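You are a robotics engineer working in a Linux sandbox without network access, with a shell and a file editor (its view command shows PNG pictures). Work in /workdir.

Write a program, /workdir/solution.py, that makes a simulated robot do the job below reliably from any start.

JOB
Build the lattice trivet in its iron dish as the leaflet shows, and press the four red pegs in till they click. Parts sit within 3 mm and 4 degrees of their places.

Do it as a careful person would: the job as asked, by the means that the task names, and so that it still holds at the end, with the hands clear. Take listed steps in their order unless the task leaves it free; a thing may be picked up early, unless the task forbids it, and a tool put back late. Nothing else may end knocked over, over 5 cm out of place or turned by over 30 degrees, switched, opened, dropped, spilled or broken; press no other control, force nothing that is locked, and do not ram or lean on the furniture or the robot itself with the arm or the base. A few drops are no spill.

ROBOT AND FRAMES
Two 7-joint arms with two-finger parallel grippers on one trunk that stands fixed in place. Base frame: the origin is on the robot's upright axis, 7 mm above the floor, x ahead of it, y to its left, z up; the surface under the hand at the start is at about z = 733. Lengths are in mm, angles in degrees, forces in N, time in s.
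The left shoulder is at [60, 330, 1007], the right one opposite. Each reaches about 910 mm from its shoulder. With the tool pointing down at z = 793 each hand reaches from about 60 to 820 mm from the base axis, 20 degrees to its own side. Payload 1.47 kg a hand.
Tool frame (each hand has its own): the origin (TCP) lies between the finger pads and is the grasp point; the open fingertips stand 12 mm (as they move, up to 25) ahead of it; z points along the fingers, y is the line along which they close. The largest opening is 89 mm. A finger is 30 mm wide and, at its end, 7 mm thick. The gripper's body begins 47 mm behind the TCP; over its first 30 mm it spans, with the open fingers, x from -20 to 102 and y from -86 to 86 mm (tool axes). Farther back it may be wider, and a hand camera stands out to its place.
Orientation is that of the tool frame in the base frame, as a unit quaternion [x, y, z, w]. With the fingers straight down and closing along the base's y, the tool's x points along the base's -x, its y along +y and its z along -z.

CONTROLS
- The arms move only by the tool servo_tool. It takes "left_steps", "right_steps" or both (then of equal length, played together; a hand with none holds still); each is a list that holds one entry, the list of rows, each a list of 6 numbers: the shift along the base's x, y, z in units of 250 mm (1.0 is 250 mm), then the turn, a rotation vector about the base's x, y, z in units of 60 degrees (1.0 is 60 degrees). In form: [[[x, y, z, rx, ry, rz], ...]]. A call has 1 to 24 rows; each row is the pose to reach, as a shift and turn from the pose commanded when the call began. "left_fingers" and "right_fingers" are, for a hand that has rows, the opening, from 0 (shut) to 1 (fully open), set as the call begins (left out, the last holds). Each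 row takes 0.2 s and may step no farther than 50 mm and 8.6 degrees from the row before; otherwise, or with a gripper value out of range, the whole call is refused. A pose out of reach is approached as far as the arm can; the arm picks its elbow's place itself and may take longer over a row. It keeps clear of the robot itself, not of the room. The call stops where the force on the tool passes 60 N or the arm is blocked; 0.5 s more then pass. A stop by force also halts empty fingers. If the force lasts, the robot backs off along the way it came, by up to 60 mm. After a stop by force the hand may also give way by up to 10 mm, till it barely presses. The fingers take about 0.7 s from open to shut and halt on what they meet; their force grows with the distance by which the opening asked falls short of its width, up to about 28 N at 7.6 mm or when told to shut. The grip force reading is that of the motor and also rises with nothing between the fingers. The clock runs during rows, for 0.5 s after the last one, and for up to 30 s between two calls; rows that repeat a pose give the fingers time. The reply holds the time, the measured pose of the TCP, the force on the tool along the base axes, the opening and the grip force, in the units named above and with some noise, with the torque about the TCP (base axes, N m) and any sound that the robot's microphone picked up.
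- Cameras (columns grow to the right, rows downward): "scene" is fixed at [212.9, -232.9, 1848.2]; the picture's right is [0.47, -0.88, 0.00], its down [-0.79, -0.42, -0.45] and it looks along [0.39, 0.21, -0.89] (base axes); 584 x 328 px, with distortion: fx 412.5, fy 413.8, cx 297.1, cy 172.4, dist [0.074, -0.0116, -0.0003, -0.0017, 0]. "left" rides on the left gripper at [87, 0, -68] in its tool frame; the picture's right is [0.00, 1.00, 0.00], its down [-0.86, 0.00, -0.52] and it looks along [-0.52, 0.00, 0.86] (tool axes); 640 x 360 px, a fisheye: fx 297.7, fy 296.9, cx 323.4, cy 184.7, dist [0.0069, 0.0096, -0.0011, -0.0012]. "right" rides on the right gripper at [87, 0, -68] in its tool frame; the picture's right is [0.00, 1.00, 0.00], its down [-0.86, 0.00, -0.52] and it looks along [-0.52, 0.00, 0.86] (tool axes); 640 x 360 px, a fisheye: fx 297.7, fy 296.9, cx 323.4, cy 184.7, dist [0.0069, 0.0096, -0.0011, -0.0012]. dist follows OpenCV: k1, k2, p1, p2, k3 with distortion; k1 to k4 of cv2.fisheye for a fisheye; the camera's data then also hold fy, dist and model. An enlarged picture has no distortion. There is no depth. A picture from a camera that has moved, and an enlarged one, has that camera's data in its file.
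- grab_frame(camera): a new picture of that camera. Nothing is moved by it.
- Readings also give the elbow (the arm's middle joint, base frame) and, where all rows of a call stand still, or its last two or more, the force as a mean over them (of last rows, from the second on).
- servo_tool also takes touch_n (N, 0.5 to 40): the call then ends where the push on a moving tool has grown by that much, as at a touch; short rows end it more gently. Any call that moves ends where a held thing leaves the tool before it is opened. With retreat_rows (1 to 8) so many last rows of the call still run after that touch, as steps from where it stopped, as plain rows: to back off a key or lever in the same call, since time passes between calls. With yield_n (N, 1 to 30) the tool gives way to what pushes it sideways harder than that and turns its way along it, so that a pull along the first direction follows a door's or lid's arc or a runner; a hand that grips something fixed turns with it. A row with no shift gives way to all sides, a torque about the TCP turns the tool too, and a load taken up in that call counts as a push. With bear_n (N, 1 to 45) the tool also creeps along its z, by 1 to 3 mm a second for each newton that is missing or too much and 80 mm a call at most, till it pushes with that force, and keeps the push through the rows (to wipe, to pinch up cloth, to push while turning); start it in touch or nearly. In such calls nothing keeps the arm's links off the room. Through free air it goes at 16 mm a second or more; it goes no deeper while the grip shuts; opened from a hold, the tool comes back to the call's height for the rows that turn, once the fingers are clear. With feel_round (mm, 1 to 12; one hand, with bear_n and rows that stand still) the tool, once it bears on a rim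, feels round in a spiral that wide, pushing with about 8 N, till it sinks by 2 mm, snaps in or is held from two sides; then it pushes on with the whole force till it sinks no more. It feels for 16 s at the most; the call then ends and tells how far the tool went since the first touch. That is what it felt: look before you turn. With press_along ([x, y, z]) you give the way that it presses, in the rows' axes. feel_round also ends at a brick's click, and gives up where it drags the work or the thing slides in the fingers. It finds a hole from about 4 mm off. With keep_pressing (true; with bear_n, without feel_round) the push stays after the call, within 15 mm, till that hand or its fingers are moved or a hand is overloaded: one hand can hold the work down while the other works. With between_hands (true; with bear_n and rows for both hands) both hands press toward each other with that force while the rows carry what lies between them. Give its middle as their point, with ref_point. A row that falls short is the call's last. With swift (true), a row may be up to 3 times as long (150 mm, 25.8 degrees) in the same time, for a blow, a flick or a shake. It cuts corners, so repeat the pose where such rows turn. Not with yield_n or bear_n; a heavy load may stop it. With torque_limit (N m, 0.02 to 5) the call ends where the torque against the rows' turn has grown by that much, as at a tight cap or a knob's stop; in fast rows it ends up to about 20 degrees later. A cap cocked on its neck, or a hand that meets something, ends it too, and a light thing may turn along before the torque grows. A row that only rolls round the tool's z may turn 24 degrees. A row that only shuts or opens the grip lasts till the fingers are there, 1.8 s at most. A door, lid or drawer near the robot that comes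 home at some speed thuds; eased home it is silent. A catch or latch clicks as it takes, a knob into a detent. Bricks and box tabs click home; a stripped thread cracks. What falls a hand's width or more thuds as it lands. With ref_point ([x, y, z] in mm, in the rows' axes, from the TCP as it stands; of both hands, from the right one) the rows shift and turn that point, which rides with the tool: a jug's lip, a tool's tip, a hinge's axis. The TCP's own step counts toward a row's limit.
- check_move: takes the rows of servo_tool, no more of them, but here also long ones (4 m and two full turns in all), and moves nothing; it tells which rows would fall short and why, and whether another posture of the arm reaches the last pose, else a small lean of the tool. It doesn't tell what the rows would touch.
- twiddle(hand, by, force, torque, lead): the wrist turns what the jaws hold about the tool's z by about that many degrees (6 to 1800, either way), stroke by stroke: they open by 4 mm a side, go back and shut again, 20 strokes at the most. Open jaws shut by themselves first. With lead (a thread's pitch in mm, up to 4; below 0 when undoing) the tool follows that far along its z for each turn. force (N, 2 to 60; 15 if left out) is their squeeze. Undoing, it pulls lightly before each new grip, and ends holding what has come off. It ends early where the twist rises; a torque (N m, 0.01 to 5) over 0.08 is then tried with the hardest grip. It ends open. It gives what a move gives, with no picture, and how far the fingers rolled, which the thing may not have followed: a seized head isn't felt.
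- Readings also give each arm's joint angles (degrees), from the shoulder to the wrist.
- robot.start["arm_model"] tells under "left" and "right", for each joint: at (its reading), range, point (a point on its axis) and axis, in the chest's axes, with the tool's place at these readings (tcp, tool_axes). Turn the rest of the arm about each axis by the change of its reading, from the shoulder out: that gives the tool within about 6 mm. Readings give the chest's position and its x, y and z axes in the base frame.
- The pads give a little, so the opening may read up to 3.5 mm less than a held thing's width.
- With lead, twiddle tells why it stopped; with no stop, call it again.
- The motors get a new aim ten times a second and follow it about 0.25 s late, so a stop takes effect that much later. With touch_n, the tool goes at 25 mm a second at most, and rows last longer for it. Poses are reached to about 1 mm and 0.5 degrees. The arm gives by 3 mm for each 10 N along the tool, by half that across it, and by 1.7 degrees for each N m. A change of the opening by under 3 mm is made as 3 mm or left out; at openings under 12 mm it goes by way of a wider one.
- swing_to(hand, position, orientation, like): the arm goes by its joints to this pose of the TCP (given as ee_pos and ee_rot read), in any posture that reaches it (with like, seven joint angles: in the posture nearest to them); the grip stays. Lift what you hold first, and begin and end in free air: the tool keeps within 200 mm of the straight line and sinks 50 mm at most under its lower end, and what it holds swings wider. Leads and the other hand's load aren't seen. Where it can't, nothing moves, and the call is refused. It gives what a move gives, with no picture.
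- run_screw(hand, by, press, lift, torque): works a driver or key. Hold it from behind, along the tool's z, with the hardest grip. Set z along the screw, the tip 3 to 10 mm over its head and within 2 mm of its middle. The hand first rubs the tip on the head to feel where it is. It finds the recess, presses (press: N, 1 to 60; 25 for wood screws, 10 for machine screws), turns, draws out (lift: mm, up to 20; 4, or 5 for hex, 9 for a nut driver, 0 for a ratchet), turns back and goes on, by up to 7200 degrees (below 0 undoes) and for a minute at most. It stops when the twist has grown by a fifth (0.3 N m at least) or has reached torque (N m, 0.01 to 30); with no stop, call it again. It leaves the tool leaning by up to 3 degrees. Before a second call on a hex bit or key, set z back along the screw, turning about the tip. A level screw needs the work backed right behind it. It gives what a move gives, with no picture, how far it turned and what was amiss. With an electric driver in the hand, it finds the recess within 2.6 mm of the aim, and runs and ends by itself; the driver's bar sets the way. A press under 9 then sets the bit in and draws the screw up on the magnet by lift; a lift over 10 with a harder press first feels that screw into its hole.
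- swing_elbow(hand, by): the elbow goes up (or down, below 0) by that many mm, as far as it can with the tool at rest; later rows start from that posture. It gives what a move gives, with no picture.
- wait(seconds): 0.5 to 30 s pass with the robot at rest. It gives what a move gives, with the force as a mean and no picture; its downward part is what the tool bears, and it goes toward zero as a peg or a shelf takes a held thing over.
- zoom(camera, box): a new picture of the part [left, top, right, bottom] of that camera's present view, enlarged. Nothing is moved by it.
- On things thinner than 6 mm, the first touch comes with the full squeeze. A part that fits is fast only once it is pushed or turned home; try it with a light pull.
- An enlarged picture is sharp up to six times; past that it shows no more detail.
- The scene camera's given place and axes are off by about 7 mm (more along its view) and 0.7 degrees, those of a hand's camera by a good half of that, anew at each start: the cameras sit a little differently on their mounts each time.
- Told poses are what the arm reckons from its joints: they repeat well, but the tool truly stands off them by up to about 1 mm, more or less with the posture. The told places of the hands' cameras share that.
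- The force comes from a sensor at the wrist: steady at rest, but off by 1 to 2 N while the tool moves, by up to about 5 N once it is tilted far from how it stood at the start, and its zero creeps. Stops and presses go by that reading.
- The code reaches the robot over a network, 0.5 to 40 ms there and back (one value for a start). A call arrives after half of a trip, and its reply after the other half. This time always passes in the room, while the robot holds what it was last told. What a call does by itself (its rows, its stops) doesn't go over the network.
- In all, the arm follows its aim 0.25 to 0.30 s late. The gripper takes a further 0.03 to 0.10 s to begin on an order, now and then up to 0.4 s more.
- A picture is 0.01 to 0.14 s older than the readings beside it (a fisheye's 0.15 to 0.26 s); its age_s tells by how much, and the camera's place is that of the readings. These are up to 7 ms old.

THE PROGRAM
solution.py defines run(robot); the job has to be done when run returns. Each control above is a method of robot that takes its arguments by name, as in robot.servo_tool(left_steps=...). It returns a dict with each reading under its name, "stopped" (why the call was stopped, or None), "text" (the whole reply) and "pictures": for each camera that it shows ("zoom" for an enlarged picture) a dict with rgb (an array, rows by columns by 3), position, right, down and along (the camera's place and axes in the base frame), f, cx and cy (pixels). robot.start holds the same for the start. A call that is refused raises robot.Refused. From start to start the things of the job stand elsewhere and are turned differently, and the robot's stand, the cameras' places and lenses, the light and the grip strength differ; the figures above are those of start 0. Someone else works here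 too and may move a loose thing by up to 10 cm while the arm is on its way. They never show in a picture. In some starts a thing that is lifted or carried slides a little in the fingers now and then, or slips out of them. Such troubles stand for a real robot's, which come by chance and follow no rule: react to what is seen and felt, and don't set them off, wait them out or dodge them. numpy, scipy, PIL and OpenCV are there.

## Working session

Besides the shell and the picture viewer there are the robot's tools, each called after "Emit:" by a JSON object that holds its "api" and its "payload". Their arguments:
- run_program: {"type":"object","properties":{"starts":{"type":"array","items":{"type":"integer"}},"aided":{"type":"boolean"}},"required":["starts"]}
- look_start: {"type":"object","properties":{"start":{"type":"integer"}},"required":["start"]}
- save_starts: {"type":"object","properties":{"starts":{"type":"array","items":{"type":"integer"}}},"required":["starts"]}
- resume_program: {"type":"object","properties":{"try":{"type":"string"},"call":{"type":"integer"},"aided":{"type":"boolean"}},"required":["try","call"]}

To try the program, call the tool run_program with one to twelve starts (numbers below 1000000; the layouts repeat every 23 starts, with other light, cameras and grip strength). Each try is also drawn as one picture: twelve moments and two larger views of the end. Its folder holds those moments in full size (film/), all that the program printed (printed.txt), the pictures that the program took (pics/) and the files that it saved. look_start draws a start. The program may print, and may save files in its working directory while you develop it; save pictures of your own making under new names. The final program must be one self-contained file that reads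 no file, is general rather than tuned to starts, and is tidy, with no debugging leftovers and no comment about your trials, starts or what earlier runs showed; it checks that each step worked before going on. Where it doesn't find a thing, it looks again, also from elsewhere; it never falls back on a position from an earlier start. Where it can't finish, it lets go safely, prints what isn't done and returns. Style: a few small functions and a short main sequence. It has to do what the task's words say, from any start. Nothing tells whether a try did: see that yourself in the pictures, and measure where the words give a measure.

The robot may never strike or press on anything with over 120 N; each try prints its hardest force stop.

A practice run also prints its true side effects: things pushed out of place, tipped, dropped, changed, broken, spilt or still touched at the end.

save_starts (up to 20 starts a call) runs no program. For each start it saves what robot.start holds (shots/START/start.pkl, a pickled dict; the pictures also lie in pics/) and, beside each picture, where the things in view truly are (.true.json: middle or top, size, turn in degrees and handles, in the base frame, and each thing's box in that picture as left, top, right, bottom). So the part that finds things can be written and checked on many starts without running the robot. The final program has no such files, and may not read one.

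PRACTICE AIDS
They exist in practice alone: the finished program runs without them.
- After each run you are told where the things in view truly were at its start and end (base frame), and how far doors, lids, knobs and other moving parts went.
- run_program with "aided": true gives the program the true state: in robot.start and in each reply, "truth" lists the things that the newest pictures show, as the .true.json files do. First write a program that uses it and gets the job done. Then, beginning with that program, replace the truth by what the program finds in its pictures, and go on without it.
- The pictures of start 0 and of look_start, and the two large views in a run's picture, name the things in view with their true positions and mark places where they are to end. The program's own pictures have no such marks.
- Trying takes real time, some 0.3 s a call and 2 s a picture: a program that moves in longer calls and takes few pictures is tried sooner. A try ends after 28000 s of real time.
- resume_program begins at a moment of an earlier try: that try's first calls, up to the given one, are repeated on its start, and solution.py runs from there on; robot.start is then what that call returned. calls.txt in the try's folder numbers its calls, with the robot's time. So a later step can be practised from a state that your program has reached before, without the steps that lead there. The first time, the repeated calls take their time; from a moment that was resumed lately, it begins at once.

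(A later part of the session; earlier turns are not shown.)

```bash
cd /workdir && ls -la . src dev runs | head -100 && cat src/10_geometry.py src/20_arm.py
```

```text
.:
total 64
drwxr-xr-x  8 agent agent  4096 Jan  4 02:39 .
drwxr-xr-x 22 root  root   4096 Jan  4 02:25 ..
drwxr-xr-x  2 agent agent  4096 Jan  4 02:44 dev
drwxr-xr-x  2 agent agent  4096 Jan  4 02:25 pics
drwxr-xr-x 19 agent agent  4096 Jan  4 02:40 runs
drwxr-xr-x 34 agent agent  4096 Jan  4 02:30 shots
-rw-r--r--  1 agent agent 22210 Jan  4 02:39 solution.py
drwxr-xr-x  2 agent agent  4096 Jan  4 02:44 src
drwxr-xr-x  3 agent agent  4096 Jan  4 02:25 start0
-rw-r--r--  1 agent agent   563 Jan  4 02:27 tile.py
-rw-r--r--  1 agent agent   732 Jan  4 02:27 truth.py

dev:
total 48
drwxr-xr-x 2 agent agent 4096 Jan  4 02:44 .
drwxr-xr-x 8 agent agent 4096 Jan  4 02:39 ..
-rw-r--r-- 1 agent agent 2532 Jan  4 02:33 ba.py
-rw-r--r-- 1 agent agent 1429 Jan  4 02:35 ik0.py
-rw-r--r-- 1 agent agent  473 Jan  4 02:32 kin.py
-rw-r--r-- 1 agent agent  605 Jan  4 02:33 m1.py
-rw-r--r-- 1 agent agent 1213 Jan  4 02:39 main_survey.py
-rw-r--r-- 1 agent agent 1517 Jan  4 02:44 off.py
-rw-r--r-- 1 agent agent  527 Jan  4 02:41 t_cal.py
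-rw-r--r-- 1 agent agent 1346 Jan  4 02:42 t_h.py
-rw-r--r-- 1 agent agent  834 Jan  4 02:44 t_s.py
-rw-r--r-- 1 agent agent 2183 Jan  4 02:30 x0.py

runs:
total 76
drwxr-xr-x 19 agent agent 4096 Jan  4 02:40 .
drwxr-xr-x  8 agent agent 4096 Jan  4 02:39 ..
drwxr-xr-x  4 agent agent 4096 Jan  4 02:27 002_start0
drwxr-xr-x  4 agent agent 4096 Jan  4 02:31 004_start0
drwxr-xr-x  4 agent agent 4096 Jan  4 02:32 005_start0
drwxr-xr-x  4 agent agent 4096 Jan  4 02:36 006_start0
drwxr-xr-x  4 agent agent 4096 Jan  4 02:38 007_start0
drwxr-xr-x  4 agent agent 4096 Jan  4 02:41 008_start0
drwxr-xr-x  4 agent agent 4096 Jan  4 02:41 008_start1
drwxr-xr-x  4 agent agent 4096 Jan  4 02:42 008_start10
drwxr-xr-x  4 agent agent 4096 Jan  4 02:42 008_start11
drwxr-xr-x  4 agent agent 4096 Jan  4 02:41 008_start2
drwxr-xr-x  4 agent agent 4096 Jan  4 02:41 008_start3
drwxr-xr-x  4 agent agent 4096 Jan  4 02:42 008_start4
drwxr-xr-x  4 agent agent 4096 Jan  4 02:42 008_start5
drwxr-xr-x  4 agent agent 4096 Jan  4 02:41 008_start6
drwxr-xr-x  4 agent agent 4096 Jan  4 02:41 008_start7
drwxr-xr-x  4 agent agent 4096 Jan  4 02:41 008_start8
drwxr-xr-x  4 agent agent 4096 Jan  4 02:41 008_start9

src:
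total 60
drwxr-xr-x 2 agent agent 4096 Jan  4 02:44 .
drwxr-xr-x 8 agent agent 4096 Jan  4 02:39 ..
-rw-r--r-- 1 agent agent 2492 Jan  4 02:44 10_geometry.py
-rw-r--r-- 1 agent agent 4653 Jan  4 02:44 20_arm.py
-rw-r--r-- 1 agent agent 2500 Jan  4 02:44 30_camera.py
-rw-r--r-- 1 agent agent 5924 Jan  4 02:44 32_shapes.py
-rw-r--r-- 1 agent agent 4828 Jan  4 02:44 34_fit.py
-rw-r--r-- 1 agent agent 6290 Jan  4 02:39 40_motion.py
-rw-r--r-- 1 agent agent 5028 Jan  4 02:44 50_survey.py
-rw-r--r-- 1 agent agent 2989 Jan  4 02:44 52_find.py
"""Builds the lattice trivet: three maple slats, four walnut slats, four pegs.

Lengths are in mm, angles in degrees, and a pose is a 4 x 4 matrix.
"""
import itertools
from dataclasses import dataclass

import cv2
import numpy as np
from scipy import fft, ndimage
from scipy.optimize import least_squares
from scipy.spatial import cKDTree
from scipy.spatial.transform import Rotation


class Trouble(Exception):
    """A step that did not work out."""


# ---------------------------------------------------------------- geometry

def rot(axis, degrees):
    """Pose, or array of poses, turned about one coordinate axis."""
    angle = np.radians(degrees)
    i, j = {'x': (1, 2), 'y': (2, 0), 'z': (0, 1)}[axis]
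    pose = np.tile(np.eye(4), np.shape(angle) + (1, 1))
    pose[..., i, i] = pose[..., j, j] = np.cos(angle)
    pose[..., j, i], pose[..., i, j] = np.sin(angle), -np.sin(angle)
    return pose


def shift(x=0.0, y=0.0, z=0.0):
    pose = np.eye(4)
    pose[:3, 3] = x, y, z
    return pose


def from_twist(twist):
    """Pose from a shift and a rotation vector."""
    pose = shift(*twist[:3])
    pose[:3, :3] = cv2.Rodrigues(np.radians(twist[3:6]))[0]
    return pose


def twist_to(goal, start):
    """Shift and rotation vector, in base axes, that lead from start to goal."""
    turn = Rotation.from_matrix(goal[:3, :3] @ start[:3, :3].T)
    return np.r_[goal[:3, 3] - start[:3, 3], turn.as_rotvec(degrees=True)]


def inv(pose):
    return np.linalg.inv(pose)


def apply(pose, points):
    return np.asarray(points) @ pose[:3, :3].T + pose[:3, 3]


def norm(vectors):
    return np.linalg.norm(vectors, axis=-1)


def heading(vector):
    return np.degrees(np.arctan2(vector[..., 1], vector[..., 0]))


def box(x, y, z):
    """Box as its low and high corner; a single number is a half width."""
    return np.array([sorted(s) if np.ndim(s) else (-s, s) for s in (x, y, z)], float).T


def corners(bounds):
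    return np.array(list(itertools.product(*bounds.T)))


def box_distance(bounds, points):
    """Distance of points from a box, negative inside it."""
    out = np.maximum(bounds[0] - points, points - bounds[1])
    return norm(np.maximum(out, 0)) + np.minimum(out.max(-1), 0)


def grid(x_range, y_range, step, z=0.0):
    """Points of a level grid; rows run along x and columns along y."""
    x, y = np.meshgrid(np.arange(*x_range, step), np.arange(*y_range, step), indexing='ij')
    return np.stack([x, y, np.full(x.shape, z)], -1).astype(np.float32)


# ---------------------------------------------------------------- the robot's shape

FULL_OPENING = 89.0
FINGERS_DOWN = rot('x', 180)
UPPER_ARM = np.array([52.5, 0, 293.0])
FOREARM = np.array([-77.5, 0, 342.5])
WRIST = np.array([-76.0, 0, 246.8])
JOINT_RANGE = np.array([[-165, -108, -165, 30, -165, -85, -160], [165, 108, 165, 165, 165, 108, 160]])
# Balls (x, y, z, radius) that wrap the links after joints 3, 4, 5 and 6 of the right arm, and the hand.
LINK_BALLS = [np.array(balls, float) for balls in (
    [[0, 0, 170, 55], [52, 0, 293, 60], [52, -65, 293, 66]],
    [[-65, -55, 75, 62], [-77, 0, 165, 52]],
    [[0, -45, -90, 48], [0, -50, 0, 52], [0, 0, 0, 52]],
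    [[-76, 0, 10, 50], [-76, 0, 75, 55]],
    [[0, 0, 5, 24], [0, 25, -60, 40], [0, -25, -60, 40], [0, 0, -110, 62], [96, 0, -87, 25], [58, 0, -112, 15]])]


def fingertip(opening):
    """How far the fingertips stand ahead of the TCP."""
    return np.sqrt(54.7 ** 2 - (opening / 2 - 8.7) ** 2) - 29.7


def hand_boxes(opening, closed_to=None):
    """Boxes in the tool frame that wrap the hand while it closes from one opening to another."""
    closed_to = opening if closed_to is None else closed_to
    inner, outer, tip = closed_to / 2, opening / 2, fingertip(closed_to)
    boxes = [box((38, 117), 16, (-125, -69)), box((-60, 38), 56, (-200, -88)), box(24, 56, (-90, -47))]
    for side in (-1, 1):
        boxes += [box(16, (side * inner, side * (outer + 7)), (tip - 45, tip)),
                  box(9, (side * inner, side * (outer + 14)), (tip - 45, tip - 11)),
                  box(16, (side * inner, side * (outer + 22)), (-50, tip - 43)),
                  box(8, (side * inner, side * (0.72 * outer + 54)), (-75, tip - 57))]
    return boxes


def tool_down(position, camera_heading, lean=0.0):
    """Tool pose with the fingers down, leaning toward the side that the camera is on."""
    return shift(*position) @ rot('z', camera_heading) @ rot('y', -lean) @ FINGERS_DOWN


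class Kinematics:
    """Joint geometry of one arm; the left arm mirrors the right."""

    def __init__(self, shoulder, mirrored):
        self.shoulder = shoulder
        self.signs = np.array([-1, 1, -1, 1, -1, 1, -1] if mirrored else [1] * 7)
        self.link_balls = [balls * [1, self.signs[0], 1, 1] for balls in LINK_BALLS]

    def frames(self, joints):
        q = (np.atleast_2d(joints) * self.signs).T
        third = shift(*self.shoulder) @ rot('z', q[0]) @ rot('y', q[1]) @ rot('z', q[2])
        fourth = third @ shift(*UPPER_ARM) @ rot('y', q[3])
        fifth = fourth @ shift(*FOREARM) @ rot('z', q[4])
        sixth = fifth @ rot('y', q[5])
        return third, fourth, fifth, sixth, sixth @ shift(*WRIST) @ rot('z', q[6] + 180)

    def balls(self, joints, hand=True, load=()):
        """Centres (posture, ball, xyz) and radii of the balls that wrap the arm and what it holds."""
        groups = self.link_balls[:4] + ([np.vstack([self.link_balls[4], *load])] if hand else [])
        centres = [balls[:, :3] @ frame[:, :3, :3].transpose(0, 2, 1) + frame[:, None, :3, 3]
                   for balls, frame in zip(groups, self.frames(joints))]
        return np.concatenate(centres, 1), np.vstack(groups)[:, 3]

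    def postures(self, pose):
        """Joint angles that put the tool at a pose, for all settings of the last joint."""
        q7 = np.repeat(np.arange(-160, 161, 1.5), 2)
        branch = np.resize([1, -1], len(q7))
        sixth = (pose @ rot('z', 180 - q7))[:, :3, :3]
        wrist = pose[:3, 3] - self.shoulder - sixth @ WRIST
        upper, fore = norm(UPPER_ARM), norm(FOREARM)
        bend = (norm(wrist) ** 2 - upper ** 2 - fore ** 2) / (2 * upper * fore)
        q4 = np.degrees(np.arccos(UPPER_ARM @ FOREARM / upper / fore) + np.arccos(bend.clip(-1, 1)))
        in_fourth = rot('y', -q4)[:, :3, :3] @ UPPER_ARM + FOREARM
        in_sixth = np.einsum('nji,nj->ni', sixth, wrist)
        rise = in_fourth[:, 2] / norm(in_sixth[:, ::2])
        q6 = branch * np.degrees(np.arccos(rise.clip(-1, 1))) - heading(in_sixth[:, [2, 0]])
        q5 = heading(in_fourth) - heading(np.einsum('nij,nj->ni', rot('y', q6)[:, :3, :3], in_sixth))
        third = sixth @ (rot('y', -q6) @ rot('z', -q5) @ rot('y', -q4))[:, :3, :3]
        q2 = np.degrees(np.arccos(third[:, 2, 2].clip(-1, 1)))
        q = np.c_[heading(third[:, :, 2]), q2, heading(third[:, 2] * [-1, 1, 1]), q4, q5, q6, q7]
        q = q[(abs(bend) < 1) & (abs(rise) < 1)]
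        q = np.r_[q, q * [1, -1, 1, 1, 1, 1, 1] + [180, 0, 180, 0, 0, 0, 0]]
        q = (q * self.signs + 180) % 360 - 180
        return q[((q >= JOINT_RANGE[0]) & (q <= JOINT_RANGE[1])).all(1) & (abs(q[:, 2]) < 85)]
```

```bash
cd /workdir && cat src/30_camera.py src/32_shapes.py src/34_fit.py
```

```text
# ---------------------------------------------------------------- pictures

class View:
    """An enlarged (pinhole) picture of a hand camera."""

    def __init__(self, picture, hand, mount, mount_error, opening):
        self.hand, self.rgb, self.opening = hand, picture['rgb'], opening
        self.focal, self.centre = picture['f'], np.array([picture['cx'], picture['cy']])
        self.told = camera_pose(picture)
        self.tool = self.told @ inv(mount)
        self.pose = self.told @ mount_error
        self.tone = np.log(self.rgb.astype(np.float32) + 12)
        self.mask_hand(7 if np.allclose(mount_error, np.eye(4)) else 1)

    def project(self, points):
        local = apply(inv(self.pose), points)
        return (local[..., :2] / np.maximum(local[..., 2:], 1) * self.focal + self.centre).astype(np.float32)

    def at_height(self, pixels, z):
        """Points at height z that these pixels show."""
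        rays = np.c_[(pixels - self.centre) / self.focal, np.ones(len(pixels))] @ self.pose[:3, :3].T
        return self.pose[:3, 3] + rays * (z - self.pose[2, 3]) / rays[:, 2:]

    def mask_hand(self, margin):
        """Marks the pixels that the hand itself does not cover."""
        self.clear = np.ones(self.rgb.shape[:2], np.uint8)
        for bounds in hand_boxes(self.opening)[2:]:
            outline = self.project(apply(self.tool, corners(bounds + [[-margin], [margin]])))
            cv2.fillConvexPoly(self.clear, cv2.convexHull(outline.clip(-2e4, 2e4).astype(np.int32)), 0)

    def sample(self, points, image=None):
        """Values of an image of this view at a 2-D array of points, and which of them are in sight."""
        return self.read(self.project(points), image)

    def read(self, pixels, image=None):
        image = self.tone if image is None else image
        return (cv2.remap(image, pixels, None, cv2.INTER_LINEAR, borderMode=cv2.BORDER_REPLICATE),
                cv2.remap(self.clear, pixels, None, cv2.INTER_NEAREST) > 0)


def camera_pose(picture):
    pose = shift(*picture['position'])
    axes = np.array([picture['right'], picture['down'], picture['along']]).T
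    pose[:3, :3] = Rotation.from_matrix(axes).as_matrix()
    return pose


def blur(image, sigma):
    return cv2.GaussianBlur(image, (0, 0), sigma)


def texture(tone):
    """Fine detail of a picture, with its contrast evened out."""
    grey = tone.mean(2)
    detail = blur(grey, 0.9) - blur(grey, 3.5)
    return detail / np.sqrt(blur(detail ** 2, 4) + 0.006 ** 2)


# ---------------------------------------------------------------- the parts of the kit

SLAT_WIDTH, SLAT_HEIGHT = 16.0, 20.0
MAPLE_ROWS = (-52.0, 0.0, 52.0)
WALNUT_ROWS = (-72.0, -24.0, 24.0, 72.0)
DISH_FLOOR = 7.0
LATTICE_TOP = DISH_FLOOR + SLAT_HEIGHT
HEAD_RADIUS, HEAD_HEIGHT, STEM_RADIUS, STEM_LENGTH = 9.0, 11.0, 3.0, 18.5


def chain(points, longest=22.0):
    """Short edges (edge, end, xyz) along a polyline."""
    runs = [np.linspace(a, b, int(norm(np.subtract(b, a)) // longest) + 2) for a, b in zip(points[:-1], points[1:])]
    return np.concatenate([np.stack([run[:-1], run[1:]], 1) for run in runs])


def circle(radius, z, count, x=0.0):
    """Edges tangent to a level circle."""
    half = 0.5 * np.pi * radius / count
    return np.array([apply(shift(x, 0, z) @ turn, [(radius, -half, 0), (radius, half, 0)])
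                     for turn in rot('z', np.arange(count) * 360 / count)])


def prism(profile, half_width):
    """Edges of a closed (x, z) outline drawn out along y."""
    faces = [chain([(x, y, z) for x, z in profile + profile[:1]]) for y in (-half_width, half_width)]
    return np.concatenate(faces + [chain([(x, -half_width, z), (x, half_width, z)]) for x, z in profile])


def fill(bounds, step=4.0):
    """Points that fill a box."""
    axes = [np.linspace(low, high, int((high - low) / step) + 2) for low, high in bounds.T]
    return np.stack(np.meshgrid(*axes), -1).reshape(-1, 3)


class Shape:
    """A rigid thing: the edges that show in pictures and the boxes that make up its body."""

    def __init__(self, name, lines, boxes):
        self.name, self.lines, self.boxes = name, lines, boxes
        self.points = np.vstack([fill(bounds) for bounds in boxes])

    def edges(self, eye):
        return self.lines

    def distance(self, points):
        return np.min([box_distance(bounds, points) for bounds in self.boxes], 0)


class Slat(Shape):
    """Origin in the middle, x along it and z up as built: maple has its notches up, walnut down."""

    def __init__(self, name, length, holes=False):
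        self.length, self.maple = length, 'maple' in name
        notches, up = (WALNUT_ROWS, 10) if self.maple else (MAPLE_ROWS, -10)
        end = length / 2
        cuts = [(x + dx, z) for x in notches for dx, z in ((-9.3, up), (-8.4, 0), (8.4, 0), (9.3, up))]
        lines = [prism([(end, up), (end, -up), (-end, -up), (-end, up)] + cuts, SLAT_WIDTH / 2)]
        lines += [circle(3.4, z, 4, x) for x in (notches[0], notches[-1]) for z in (0, -up) if holes]
        teeth = np.reshape([-end] + [x for x, z in cuts if z] + [end], (-1, 2))
        boxes = [box(end, SLAT_WIDTH / 2, (0, -up))] + [box(x, SLAT_WIDTH / 2, SLAT_HEIGHT / 2) for x in teeth]
        super().__init__(name, np.concatenate(lines), boxes)
        self.balls = np.array([(x, 0, 0, 16) for x in np.linspace(8 - end, end - 8, 7)])


class Peg(Shape):
    """Origin under the head, z from the tip toward the head."""

    def __init__(self):
        lines = [circle(HEAD_RADIUS, z, 14) for z in (0, HEAD_HEIGHT)] + [circle(1.8, -STEM_LENGTH, 5)]
        super().__init__('red peg', np.concatenate(lines), [box(8, 8, (0, HEAD_HEIGHT)), box(3, 3, (-STEM_LENGTH, 0))])
        self.rounds = ((HEAD_RADIUS, 0, HEAD_HEIGHT), (STEM_RADIUS, 2 - STEM_LENGTH, 0))
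        self.balls = np.array([(0, 0, 0, 16.0)])

    def edges(self, eye):
        sides = [chain(apply(rot('z', heading(eye) + side), [(radius, 0, low), (radius, 0, high)]), 6)
                 for radius, low, high in self.rounds for side in (-90, 90)]
        return np.concatenate([self.lines] + sides)

    def distance(self, points):
        out, z = norm(points[..., :2]), points[..., 2]
        return np.min([np.max([out - radius, low - z, z - high], 0) for radius, low, high in self.rounds], 0)


class Dish(Shape):
    """Origin under the middle, x through the handles."""

    def __init__(self):
        lines = [circle(119.6, 17, 40), circle(113, 17, 40), circle(113, DISH_FLOOR, 40)]
        for x, y, side in itertools.product((-48, 48), MAPLE_ROWS, (-1, 1)):
            lug = [(-6, 10.3), (6, 10.3), (6, 13.3), (-6, 13.3), (-6, 10.3)]
            lines.append(chain([(x + dx, y + side * dy, 12) for dx, dy in lug]))
        for turn in rot('z', [0, 180]):
            lines += [apply(turn, chain([(x, -18, 14), (x, 18, 14)], 10)) for x in (141.5, 150)]
        super().__init__('dish', np.concatenate(lines), [box(80, 80, (0, DISH_FLOOR))])
        rim = [circle(radius, 17, 180)[:, 0] for radius in (113, 120)]
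        handles = [fill(box((side * 120, side * 152), 33, (16, 17))) for side in (-1, 1)]
        self.points = np.vstack([self.lines.reshape(-1, 3)] + rim + handles)


LONG_MAPLE, SHORT_MAPLE = Slat('long maple slat', 221), Slat('short maple slat', 187, holes=True)
LONG_WALNUT, SHORT_WALNUT = Slat('long walnut slat', 212), Slat('short walnut slat', 154, holes=True)
PEG, DISH = Peg(), Dish()
BLOCK = Shape('peg block', prism([(100, 11), (100, -11), (-100, -11), (-100, 11)], 18), [box(100, 18, 11)])

# The leaflet's steps in their order: each part and its place in the dish.
LEAFLET = (
    [(shape, shift(0, y, DISH_FLOOR + 10)) for shape, y in ((LONG_MAPLE, 0), (SHORT_MAPLE, 52), (SHORT_MAPLE, -52))]
    + [(shape, shift(x, 0, DISH_FLOOR + 10) @ rot('z', 90))
       for shape, x in ((LONG_WALNUT, -24), (LONG_WALNUT, 24), (SHORT_WALNUT, -72), (SHORT_WALNUT, 72))]
    + [(PEG, shift(x, y, LATTICE_TOP)) for y in (52, -52) for x in (-72, 72)])


@dataclass(eq=False)
class Thing:
    """A shape at a pose, and how well its edges were borne out by the pictures (0 to 1)."""
    shape: Shape
    pose: np.ndarray
    match: float = 0.0
    evidence: float = 0.0

    @property
    def position(self):
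        return self.pose[:3, 3]

    def points(self):
        return apply(self.pose, self.shape.points)

    def distance(self, points):
        return self.shape.distance(apply(inv(self.pose), points))


# ---------------------------------------------------------------- fitting shapes to pictures

def visible_edges(things, view, blockers):
    """The edges of the things, in the base frame, that nothing hides from the camera."""
    eye = view.pose[:3, 3]
    edges = np.concatenate([apply(t.pose, t.shape.edges(apply(inv(t.pose), eye))) for t in things])
    ends = view.project(edges)
    edges = edges[view.sample(edges)[1].all(1) & (norm(ends[:, 1] - ends[:, 0]) > 1.5)]
    middles = edges.mean(1)[:, None]
    rays = middles + (eye - middles) / norm(eye - middles)[..., None] * np.geomspace(1, 50, 14)[:, None]
    hidden = [(thing.distance(rays) < -0.1).any(1) for thing in (*things, *blockers)]
    return edges[~np.any(hidden, 0)]


def edge_readings(edges, view, pivot, reach):
    """For each edge: how it shifts sideways as the thing moves, and the offsets (mm) and strengths of
    the steps in colour near it."""
    ends, middles = view.project(edges), edges.mean(1)
    across = (ends[:, 1] - ends[:, 0])[:, ::-1] * [1, -1]
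    across /= norm(across)[:, None]
    pixel_size = norm(middles - view.pose[:3, 3]) / view.focal
    span = int(reach / np.median(pixel_size)) + 4
    along = np.linspace(ends[:, 0], ends[:, 1], 12, axis=1)[:, 1:-1]
    pixels = (along[:, :, None] + np.arange(-span, span + 1)[:, None] * across[:, None, None]).astype(np.float32)
    tone, seen = view.read(pixels.reshape(-1, 2 * span + 1, 2))
    profile = tone.reshape(len(edges), 10, -1, 3).mean(1)
    steps = norm(ndimage.gaussian_filter1d(profile, 0.9, axis=1, order=1)) * 3
    low, mid, high = steps[:, :-2], steps[:, 1:-1], steps[:, 2:]
    peaks = mid * ((mid > low) & (mid >= high) & seen.reshape(len(edges), 10, -1).all(1)[:, 1:-1])
    places = np.arange(1 - span, span) + (0.5 * (high - low) / np.maximum(2 * mid - low - high, 1e-6)).clip(-1, 1)
    strongest = np.argsort(-peaks, 1)[:, :7]
    peaks, places = (np.take_along_axis(values, strongest, 1) for values in (peaks, places))
    nudged = [view.project(pivot + apply(from_twist(unit * 0.2), middles - pivot)) for unit in np.eye(6)]
    slopes = ((nudged - view.project(middles)) * across).sum(2).T * pixel_size[:, None] / 0.2
    return slopes, places * pixel_size[:, None], peaks ** 2 / (peaks ** 2 + 0.12 ** 2), np.hypot(0.3, 0.7 * pixel_size)


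def agreement(readings, twists, slack):
    """For each trial twist and edge, how well the nearest step agrees and where that step lies."""
    slopes, places, strengths, blurs = readings
    misses = (places - (twists @ slopes.T)[..., None]) / np.hypot(blurs, slack)[:, None]
    scores = strengths * np.exp(-0.5 * misses ** 2)
    return scores.max(2), places[np.arange(len(places)), scores.argmax(2)]


def best_twist(readings, doubt, spent, spread):
    """The small motion that lays the most edges on steps, having regard to the motion already spent."""
    slopes = readings[0]
    trials = np.random.default_rng(0).normal(size=(1200, 6)) * np.linspace(0, spread, 1200)[:, None] ** 0.5 * doubt
    trials = trials[np.argsort(-agreement(readings, trials, 1.2)[0].sum(1))[:24]]
    for slack in (1.2, 0.9, 0.6, 0.4, 0.2, 0, 0, 0):
        weights, places = agreement(readings, trials, slack)
        weighted = slopes.T * (weights / readings[3] ** 2)[:, None]
        pull = weighted @ places[..., None] - (spent / doubt ** 2)[:, None]
        trials = np.linalg.solve(weighted @ slopes + np.diag(doubt ** -2), pull)[..., 0]
    scores = agreement(readings, trials, 0)[0]
    best = np.argmax(scores.sum(1) - 0.25 * norm((trials + spent) / doubt) ** 2)
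    return trials[best], scores[best]


def fit(things, views, doubt, axes=np.eye(4), blockers=()):
    """Moves things as one body until their edges lie on those in the views; returns the first of them.

    doubt holds the likely error along and about each of the given axes.
    """
    doubt, spent = np.array(doubt, float), np.zeros(6)
    to_base = np.kron(np.eye(2), axes[:3, :3])
    lever = np.radians(norm(things[0].shape.points).max())
    for spread, reach in ((1.5, 2.5 * doubt[:3].max() + 1.5 * lever * doubt[3:].max()), (0.05, 3)):
        pivot = things[0].position
        in_sight = [(visible_edges(things, view, blockers), view) for view in views]
        per_view = [edge_readings(edges, view, pivot, reach) for edges, view in in_sight if len(edges) > 5]
        if not per_view:
            return Thing(things[0].shape, things[0].pose)
        slopes, *rest = map(np.concatenate, zip(*per_view))
        twist, scores = best_twist((slopes @ to_base, *rest), doubt, spent, spread)
        spent += twist
        motion = shift(*pivot) @ from_twist(to_base @ twist) @ shift(*-pivot)
        things = [Thing(t.shape, motion @ t.pose) for t in things]
    return Thing(things[0].shape, things[0].pose, scores.mean(), (scores - 0.25).sum())
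```

```bash
cd /workdir && cat src/40_motion.py src/50_survey.py src/52_find.py
```

```text
# ---------------------------------------------------------------- moving

class Arm(Kinematics):
    """One arm with its gripper and camera."""

    def __init__(self, robot, name, bench):
        start = robot.start
        super().__init__(np.add(start['chest position'], start['arm_model'][name]['point'][0]), name == 'left')
        self.robot, self.name, self.bench = robot, name, bench
        self.other = None
        self.load = []
        self.note(start)
        self.aim = self.pose
        self.lens = start['pictures'][name]
        self.mount = inv(self.pose) @ camera_pose(self.lens)
        self.mount_error = np.eye(4)

    def note(self, reply):
        self.reply = reply
        self.pose = shift(*reply[self.name + '_ee_pos'])
        self.pose[:3, :3] = Rotation.from_quat(reply[self.name + '_ee_rot']).as_matrix()
        self.joints = np.array(reply[self.name + '_joint angles'])
        self.force = np.array(reply[self.name + '_ft_force'])
        self.opening = reply[self.name + '_grip_width']

    def rest(self, seconds=0.5):
        self.note(self.robot.wait(seconds=seconds))

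    def move(self, goal, step=25.0, opening=None, still=0, **options):
        """Moves in a straight line; tells whether something stopped the hand on its way."""
        start, twist = self.aim, twist_to(goal, self.aim)
        count = int(max(norm(twist[:3]) / step, norm(twist[3:]) / 6)) + 1
        shares = np.minimum(np.arange(1, count + still + 1) / count, 1)[:24]
        options[self.name + '_steps'] = [np.outer(shares, twist / [250, 250, 250, 60, 60, 60]).tolist()]
        if opening is not None:
            options[self.name + '_fingers'] = float(min(opening / FULL_OPENING, 1))
        self.note(self.robot.servo_tool(**options))
        stopped, share = self.reply['stopped'], shares[-1]
        if stopped:
            share = (self.pose[:3, 3] - start[:3, 3]) @ twist[:3] / max(twist[:3] @ twist[:3], 1e-6)
        self.aim = from_twist(np.r_[start[:3, 3], 0, 0, 0] + share * twist) @ shift(*-start[:3, 3]) @ start
        if 'measured one' in (stopped or '') or norm(self.aim[:3, 3] - self.pose[:3, 3]) > 20:
            self.aim = self.pose
        if not stopped and share < 1:
            return self.move(goal, step, still=still, **options)
        return bool(stopped)

    def set_fingers(self, opening):
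        self.move(self.aim, opening=opening, still=2)

    def room(self, joints, hand=True):
        """For each posture, how far the arm stays from the surroundings and from the other arm."""
        centres, radii = self.balls(joints, hand, self.load)
        others, other_radii = self.other.balls(self.other.joints, hand)
        to_other = (norm(centres[:, :, None] - others[0]) - other_radii).min(2)
        return (np.minimum(self.bench.distance(centres), to_other) - radii).min(1)

    def best_posture(self, pose):
        """The easiest clear posture for a tool pose and its cost; the cost is infinite if there is none."""
        q = self.postures(pose)
        if not len(q):
            return None, np.inf
        room = self.room(q, hand=False)
        cost = ((q[:, 2] / 50) ** 2 + (q[:, 4] / 110) ** 2 + (q[:, 6] / 130) ** 4
                + (np.maximum(45 - q[:, 3], 0) / 12) ** 2 + (np.maximum(70 - room, 0) / 25) ** 2)
        cost[room < 15] = np.inf
        return q[cost.argmin()], cost.min()

    def way_is_clear(self, stops):
        """Whether swinging through these postures comes no nearer to anything than its ends do."""
        path = np.vstack([np.linspace(a, b, 25) for a, b in zip([self.joints] + stops, stops)])
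        room = self.room(path)
        return room.min() > min(20, room[0] - 2, max(room[-1] - 2, -5))

    def swing(self, pose, joints):
        self.note(self.robot.swing_to(hand=self.name, position=pose[:3, 3].tolist(), like=joints.tolist(),
                                      orientation=Rotation.from_matrix(pose[:3, :3]).as_quat().tolist()))
        self.aim = self.pose if self.reply['stopped'] else pose
        if self.reply['stopped']:
            raise Trouble(f'the {self.name} arm was stopped: {self.reply["stopped"]}')

    def routes(self, goal):
        """Lists of poses that lead to the goal, the most direct one first."""
        yield [goal]
        for rise in (60, 150):
            above, over = shift(z=rise) @ self.aim, shift(z=rise) @ goal
            yield from ([above, goal], [over, goal], [above, over, goal])
        for inward in (0, 150):
            middle = shift(y=-np.sign(self.shoulder[1]) * inward) @ self.home()
            yield from ([middle, goal], [above, middle, goal], [middle, over, goal], [above, middle, over, goal])

    def travel(self, goal):
        """Goes to a pose in free air by a way that is clear of everything known."""
        for route in self.routes(goal):
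            stops, costs = zip(*map(self.best_posture, route))
            if max(costs) < np.inf and self.way_is_clear(list(stops)):
                try:
                    for pose, joints in zip(route, stops):
                        self.swing(pose, joints)
                    return
                except self.robot.Refused:
                    continue
        raise Trouble(f'the {self.name} arm has no clear way to {goal[:3, 3].round()}')

    def home(self):
        y = max(self.shoulder[1] * 1.5, self.bench.right_end(380) + 170)
        return tool_down((380, y, self.bench.z + 230), 0)

    def park(self):
        if norm(twist_to(self.home(), self.aim)) > 25:
            self.travel(self.home())

    def look(self, target, half_angle):
        """Takes a picture that spans about half_angle to each side of a point."""
        self.rest()
        ray = apply(inv(self.pose @ self.mount @ self.mount_error), target)
        off_axis = ray[:2] * np.arctan2(norm(ray[:2]), ray[2]) / max(norm(ray[:2]), 1e-6)
        half = np.array([self.lens['f'] * np.radians(half_angle), 8])
        size = np.array(self.lens['rgb'].shape[1::-1])
        centre = np.clip(self.lens['f'] * off_axis + [self.lens['cx'], self.lens['cy']], half, size - half)
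        reply = self.robot.zoom(camera=self.name, box=np.r_[centre - half, centre + half].astype(int).tolist())
        return View(reply['pictures']['zoom'], self.name, self.mount, self.mount_error, self.opening)


# ---------------------------------------------------------------- surveying the bench

NEAR_X, FAR_X, LEFT_Y = 240, 1020, 600
CELL = 2.0


def find_right_end(view, z):
    """The bench's right end, behind which a wall stands, as a frame whose y points into the free side."""
    best = (0, shift(y=-800))
    for yaw in np.arange(-20, 20.1, 0.5):
        frame = shift(600, view.pose[1, 3], z) @ rot('z', yaw)
        tone, seen = view.sample(apply(frame, grid((-220, 260), (-560, -60), 3)))
        steps = np.where((seen[:, 4:] & seen[:, :-4])[..., None], tone[:, 4:] - tone[:, :-4], 0)
        strength = np.percentile(steps[..., 0] - steps[..., 2], 45, axis=0)
        if strength.max() > max(best[0], 0.06):
            best = (strength.max(), frame @ shift(y=-554 + 3 * strength.argmax()))
    return best[1]


def look_down(arm, x, y, turns, lean, height=400):
    """A picture from straight above a spot, or None if the hand cannot get there."""
    spot = np.array([x, y, arm.bench.z])
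    for nearer, turn in itertools.product((0, 40, 80, 120), turns):
        outward = heading(spot - arm.shoulder)
        pose = tool_down(spot + [0, 0, height] - nearer * rot('z', outward)[:3, 0], outward + turn, lean)
        pose = pose @ shift(*-arm.mount[:3, 3])
        joints, cost = arm.best_posture(pose)
        if cost < 4 and arm.room(joints)[0] > 25:
            arm.travel(pose)
            return arm.look(spot, 38)
    return None


def sweep(arm, offset=0):
    """Overlapping pictures of this arm's side of the bench, with the hand turned in various ways."""
    arm.other.park()
    arm.set_fingers(FULL_OPENING)
    first, last = (arm.bench.right_end(600) + 190, -90) if arm.name == 'right' else (380, 70)
    columns = np.linspace(first, last, 3)
    spots = [(450, y, turns, 5) for y, turns in zip(columns, ((0, 30, 60), (-100, -70, -40), (100, 70, 40)))]
    spots += [(x, y, turns, 31) for x, y, turns in zip((720, 660, 740), columns[::-1], ((-20, 0), (45, 20), (0, 20, -20)))]
    views = [look_down(arm, x + offset, *rest) for x, *rest in spots]
    return [view for view in views if view]


def peak(scores):
    """Row and column of the highest score, to a fraction of a cell; None if it lies on the border."""
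    row, column = np.unravel_index(scores.argmax(), scores.shape)
    if not (0 < row < scores.shape[0] - 1 and 0 < column < scores.shape[1] - 1):
        return None
    low, mid, high = np.array([scores[row - 1:row + 2, column], scores[row, column - 1:column + 2]]).T
    return [row, column] + 0.5 * (high - low) / np.maximum(2 * mid - low - high, 1e-9)


def match_grain(views, z, reach):
    """Pairs of pixels in two views that show the same patch of the bench's grain."""
    points = grid((NEAR_X, FAR_X), (-800, LEFT_Y + 100), 1, z)
    half, span = 20, 20 + reach
    flats = [(texture(tone), ndimage.minimum_filter(seen, 2 * half)) for tone, seen in (v.sample(points) for v in views)]
    cells = list(itertools.product(*(range(span, size - span, 36) for size in points.shape[:2])))
    matches = []
    for i, j in itertools.combinations(range(len(views)), 2):
        pairs = []
        for r, c in (cell for cell in cells if flats[i][1][cell] and flats[j][1][cell]):
            scores = cv2.matchTemplate(flats[j][0][r - span:r + span, c - span:c + span],
                                       flats[i][0][r - half:r + half, c - half:c + half], cv2.TM_CCOEFF_NORMED)
            at = peak(scores)
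            if at is not None and scores.max() > 0.55:
                pairs.append((points[r, c], points[r, c] + np.r_[at - reach, 0]))
        if len(pairs) > 4:
            here, there = np.transpose(pairs, (1, 0, 2))
            matches.append((i, j, views[i].project(here), views[j].project(there)))
    return matches


def calibrate(views, z, z_doubt):
    """Corrects the views' poses so that they agree; returns the bench height and each camera's mounting error."""
    doubt = np.r_[z_doubt, ([4] * 3 + [0.4] * 3) * 2, ([0.4] * 3 + [0.04] * 3) * len(views)]

    def adopt(guess):
        twists = (guess * doubt)[1:].reshape(-1, 6)
        errors = {'left': from_twist(twists[0]), 'right': from_twist(twists[1])}
        for view, twist in zip(views, twists[2:]):
            view.pose = view.told @ errors[view.hand] @ from_twist(twist)
        return z + guess[0] * z_doubt, errors

    def gaps(guess):
        height, _ = adopt(guess)
        return np.vstack([views[i].at_height(a, height) - views[j].at_height(b, height) for i, j, a, b in matches])[:, :2]

    state = np.zeros(len(doubt))
    for reach, scales in ((28, (20, 8, 4, 2, 1)), (4, (1, 0.6, 0.5))):
        matches = match_grain(views, adopt(state)[0], reach)
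        if not matches:
            raise Trouble('the bench top cannot be made out')
        for scale in scales:
            weights = 1 / scale / (1 + (norm(gaps(state))[:, None] / scale) ** 2)
            state = least_squares(lambda s: np.r_[(weights * gaps(s)).ravel(), s], state, method='lm', max_nfev=2).x
    return adopt(state)


# ---------------------------------------------------------------- finding things

ON_BENCH = (2.5, 2.5, 0.3, 0.1, 0.1, 1.2)


def nearest_views(views, point, count=4):
    """The views that show a point from most nearly above."""
    showing = [view for view in views if view.sample(point[None, None])[1].all()]
    return sorted(showing, key=lambda view: norm(view.pose[:2, 3] - point[:2]))[:count]


def from_above(views, points):
    """Tones (view, row, column, colour) at a grid of points; NaN where a view does not show them."""
    return np.array([np.where(seen[..., None], tone, np.nan) for tone, seen in (v.sample(points) for v in views)])


def quantile(stack, share):
    """The quantile over the first axis, leaving out NaN; 0 where all are NaN."""
    rank = (share * (np.isfinite(stack).sum(0) - 1)).round().astype(int).clip(0)
    return np.nan_to_num(np.take_along_axis(np.sort(stack, 0), rank[None], 0)[0])


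def edge_field(views, points):
    """Edges that the views agree on at a grid of points: complex numbers at twice the angle of the edge's normal."""
    total, count = 0, 0.5
    for view in views:
        tone, seen = view.sample(points, blur(view.tone, 0.8))
        dx, dy = np.gradient(tone, axis=(0, 1))
        weight = ndimage.minimum_filter(seen, 3) * np.exp(-(norm(points[..., :2] - view.pose[:2, 3]) / 350) ** 2)
        total += weight * ((dx + 1j * dy) ** 2).sum(2) / ((dx ** 2 + dy ** 2).sum(2) + 0.07 ** 2)
        count += weight
    return total / count


def search(shape, attitude, views, floor, count, yaws=np.arange(0, 180, 2.0)):
    """The likeliest poses of a shape that lies on the floor grid, judged by the outline of its top."""
    edges = apply(attitude, shape.lines)
    rise, top = -apply(attitude, corners(shape.boxes[-1]))[:, 2].min(), edges[..., 2].max()
    edges = edges[(edges[..., 2] > top - 6).all(1)]
    points = floor + np.float32([0, 0, rise + top])
    size = [fft.next_fast_len(n + 80) for n in floor.shape[:2]]
    spectrum = fft.fft2(edge_field(views, points).astype(np.complex64), size)
    scores = []
    for turn in rot('z', yaws):
        a, b = apply(turn, edges).transpose(1, 0, 2)
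        template = np.zeros(size, np.complex64)
        cells = np.round(np.linspace(a, b, 14)[..., :2] / CELL).astype(int)
        np.add.at(template, (cells[..., 0], cells[..., 1]), -np.exp(2j * np.radians(heading(b - a)))[None].repeat(14, 0))
        scores.append(fft.ifft2(spectrum * fft.fft2(template).conj()).real[:floor.shape[0], :floor.shape[1]])
    best, best_yaw = np.max(scores, 0), yaws[np.argmax(scores, 0)]
    return [Thing(shape, shift(*floor[cell] + [0, 0, rise]) @ rot('z', best_yaw[cell]) @ attitude)
            for cell in summits(best, 9, count)]


def summits(scores, spacing, count):
    """Cells of the highest local maxima."""
    cells = np.argwhere((scores == ndimage.maximum_filter(scores, spacing)) & (scores > 0))
    return sorted(map(tuple, cells), key=lambda cell: -scores[cell])[:count]
```

```bash
cd /workdir && cat dev/off.py dev/t_s.py dev/main_survey.py dev/t_cal.py truth.py tile.py
```

```text
import sys,glob,pickle,time,os
sys.path.insert(0,'/workdir')
for _f in sorted(glob.glob('/workdir/src/*.py')): exec(compile(open(_f).read(),_f,'exec'))
from tile import tile
from PIL import Image
np.set_printoptions(precision=2,suppress=True,linewidth=170)
def mkview(d):
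    v=View.__new__(View);v.__dict__.update(d);v.tone=np.log(v.rgb.astype(np.float32)+12);return v
def load(s,cal=True):
    d=pickle.load(open(f'/workdir/runs/008_start{s}/survey.pkl','rb'))
    views=[mkview(v) for v in d['views']]
    T=[]
    for t in d['truth']:
        if not any(o['name']==t['name'] and o['centre']==t['centre'] for o in T): T.append(t)
    z=[t for t in T if 'slat' in t['name']][0]['foot_top_z'][0]
    if cal:
        c=pickle.load(open(f'/workdir/runs/008_start{s}/cal.pkl','rb'));z=c['z']
        for v,p in zip(views,c['poses']):v.pose=p;v.mask_hand(2)
    return views,T,z,d['wall']

def draw(view,things,blockers=(),scale=1):
    im=cv2.resize(view.rgb,None,fx=scale,fy=scale).copy()
    for t in things:
        for a,b in ((view.project(visible_edges([t],view,blockers))+.5)*scale-.5)*16:
            cv2.line(im,tuple(map(int,a)),tuple(map(int,b)),(0,255,255),1,cv2.LINE_AA,4)
    return im
def err(t,T):
    c=[o for o in T if o['name'].endswith(t.shape.name)]
    if not c: return None
    p=apply(t.pose,[0,0,-3.75]) if t.shape is PEG else t.position
    o=min(c,key=lambda o:norm(np.array(o['centre'][:2])-p[:2]))
    return np.r_[p[:2]-o['centre'][:2],(heading(t.pose[:3,0])-o['yaw']+90)%180-90].round(1)
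exec(open('/workdir/dev/off.py').read())
for s in map(int,sys.argv[1:]):
    views,T,z,wall=load(s);t=time.time();out=[f'== {s}']
    floor=grid((NEAR_X,FAR_X),(wall[1,3]-60,LEFT_Y),CELL,z)
    for shape,att,n in [(DISH,0,1),(LONG_MAPLE,0,8),(SHORT_MAPLE,0,14),(LONG_WALNUT,0,12),(SHORT_WALNUT,0,20),(BLOCK,0,4),(BLOCK,90,4)]:
        c=search(shape,rot('x',att),views,floor,n)
        f=[(k,fit([x],nearest_views(views,x.position),ON_BENCH)) for k,x in enumerate(c)]
        f.sort(key=lambda x:-x[1].match)
        def d(x):
            e=err(x,T);return '?' if e is None else ('OK' if abs(e).max()<2.5 else f'x{norm(e[:2]):.0f}')
        out.append(f'{shape.name[:10]} '+' '.join(f'{k}:{x.match:.2f}{d(x)}' for k,x in f[:(4 if 'short' in shape.name or 'wal' in shape.name else 2)]))
    print(' | '.join(out),round(time.time()-t))
class Bench:
    def __init__(s): s.z=738.; s.wall=shift(y=-800)
    def right_end(s,x): return s.wall[1,3]+(x-s.wall[0,3])*s.wall[1,0]/s.wall[0,0]
    def distance(s,p): return np.minimum(apply(inv(s.wall),p)[...,1],p[...,2]-s.z)
def run(robot):
    import sys,pickle
    sys.stdout=open('log.txt','w',buffering=1)
    b=Bench();L,R=Arm(robot,'left',b),Arm(robot,'right',b);L.other,R.other=R,L
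    truth=[];zoom=robot.zoom;pics=[]
    class W:
        def __getattr__(s,k):return getattr(robot,k)
        def zoom(s,**k):
            r=zoom(**k);truth.extend(r.get('truth',[]));return r
        def swing_to(s,**k):
            try:r=robot.swing_to(**k)
            except robot.Refused as e: print('refused',k);raise
            print(k['hand'],np.round(k['position']),np.round(k['like']),np.round(r[k['hand']+'_joint angles']),r['stopped']);return r
    L.robot=R.robot=W()
    v0=R.look(apply(R.pose@R.mount,[0,-20,100]),56)
    b.wall=find_right_end(v0,b.z);print('wall',b.wall[:2,3],heading(b.wall[:3,0]),R.room(R.joints))
    views=sweep(R)+sweep(L)
    for v in [v0]+views: del v.tone
    pickle.dump(dict(v0=v0.__dict__,views=[v.__dict__ for v in views],truth=truth,wall=b.wall),open('survey.pkl','wb'))
exec(open('/workdir/dev/off.py').read())
for s in map(int,sys.argv[1:]):
    views,T,z,wall=load(s,False);t=time.time()
    zz,E=calibrate(views,738,20)
    M=match_grain(views,zz,4);g=np.vstack([views[i].at_height(a,zz)-views[j].at_height(b,zz) for i,j,a,b in M])
    print(s,len(views),z,round(zz,2),twist_to(E['left'],np.eye(4)),twist_to(E['right'],np.eye(4)),len(g),np.median(norm(g)).round(2),round(time.time()-t))
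    pickle.dump(dict(z=zz,poses=[v.pose for v in views]),open(f'/workdir/runs/008_start{s}/cal.pkl','wb'))
import json,glob,sys
def truth(s):
    out=[]
    for f in sorted(glob.glob(f'/workdir/shots/{s}/pics/*.true.json')):
        for t in json.load(open(f))['things']:
            if not any(o['name']==t['name'] and o['centre']==t['centre'] for o in out): out.append(t)
    return out
if __name__=='__main__':
  for s in range(12):
    print('--',s)
    for t in sorted(truth(s),key=lambda t:t['name']):
        if any(k in t['name'] for k in('slat','peg','dish')): print('  ',t['name'],[int(v) for v in t['centre']],[int(v) for v in t['size']],int(t['yaw']),t['tilt'],t['foot_top_z'][0])
    print('   other:',[(t['name'],[int(v) for v in t['centre'][:2]]) for t in truth(s) if not any(k in t['name'] for k in('slat','peg','dish'))])
import sys
from PIL import Image
def tile(fs,out,cols=2,scale=1.0):
    ims=[Image.open(f).convert('RGB') if isinstance(f,str) else Image.fromarray(f) for f in fs]
    ims=[i.resize((int(i.width*scale),int(i.height*scale)),Image.LANCZOS) for i in ims]
    w=max(i.width for i in ims);h=max(i.height for i in ims)
    rows=(len(ims)+cols-1)//cols
    o=Image.new('RGB',(w*cols,h*rows))
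    for k,i in enumerate(ims):o.paste(i,((k%cols)*w,(k//cols)*h))
    o.save(out)
if __name__=='__main__':
    tile(sys.argv[4:],sys.argv[1],int(sys.argv[2]),float(sys.argv[3]))
```

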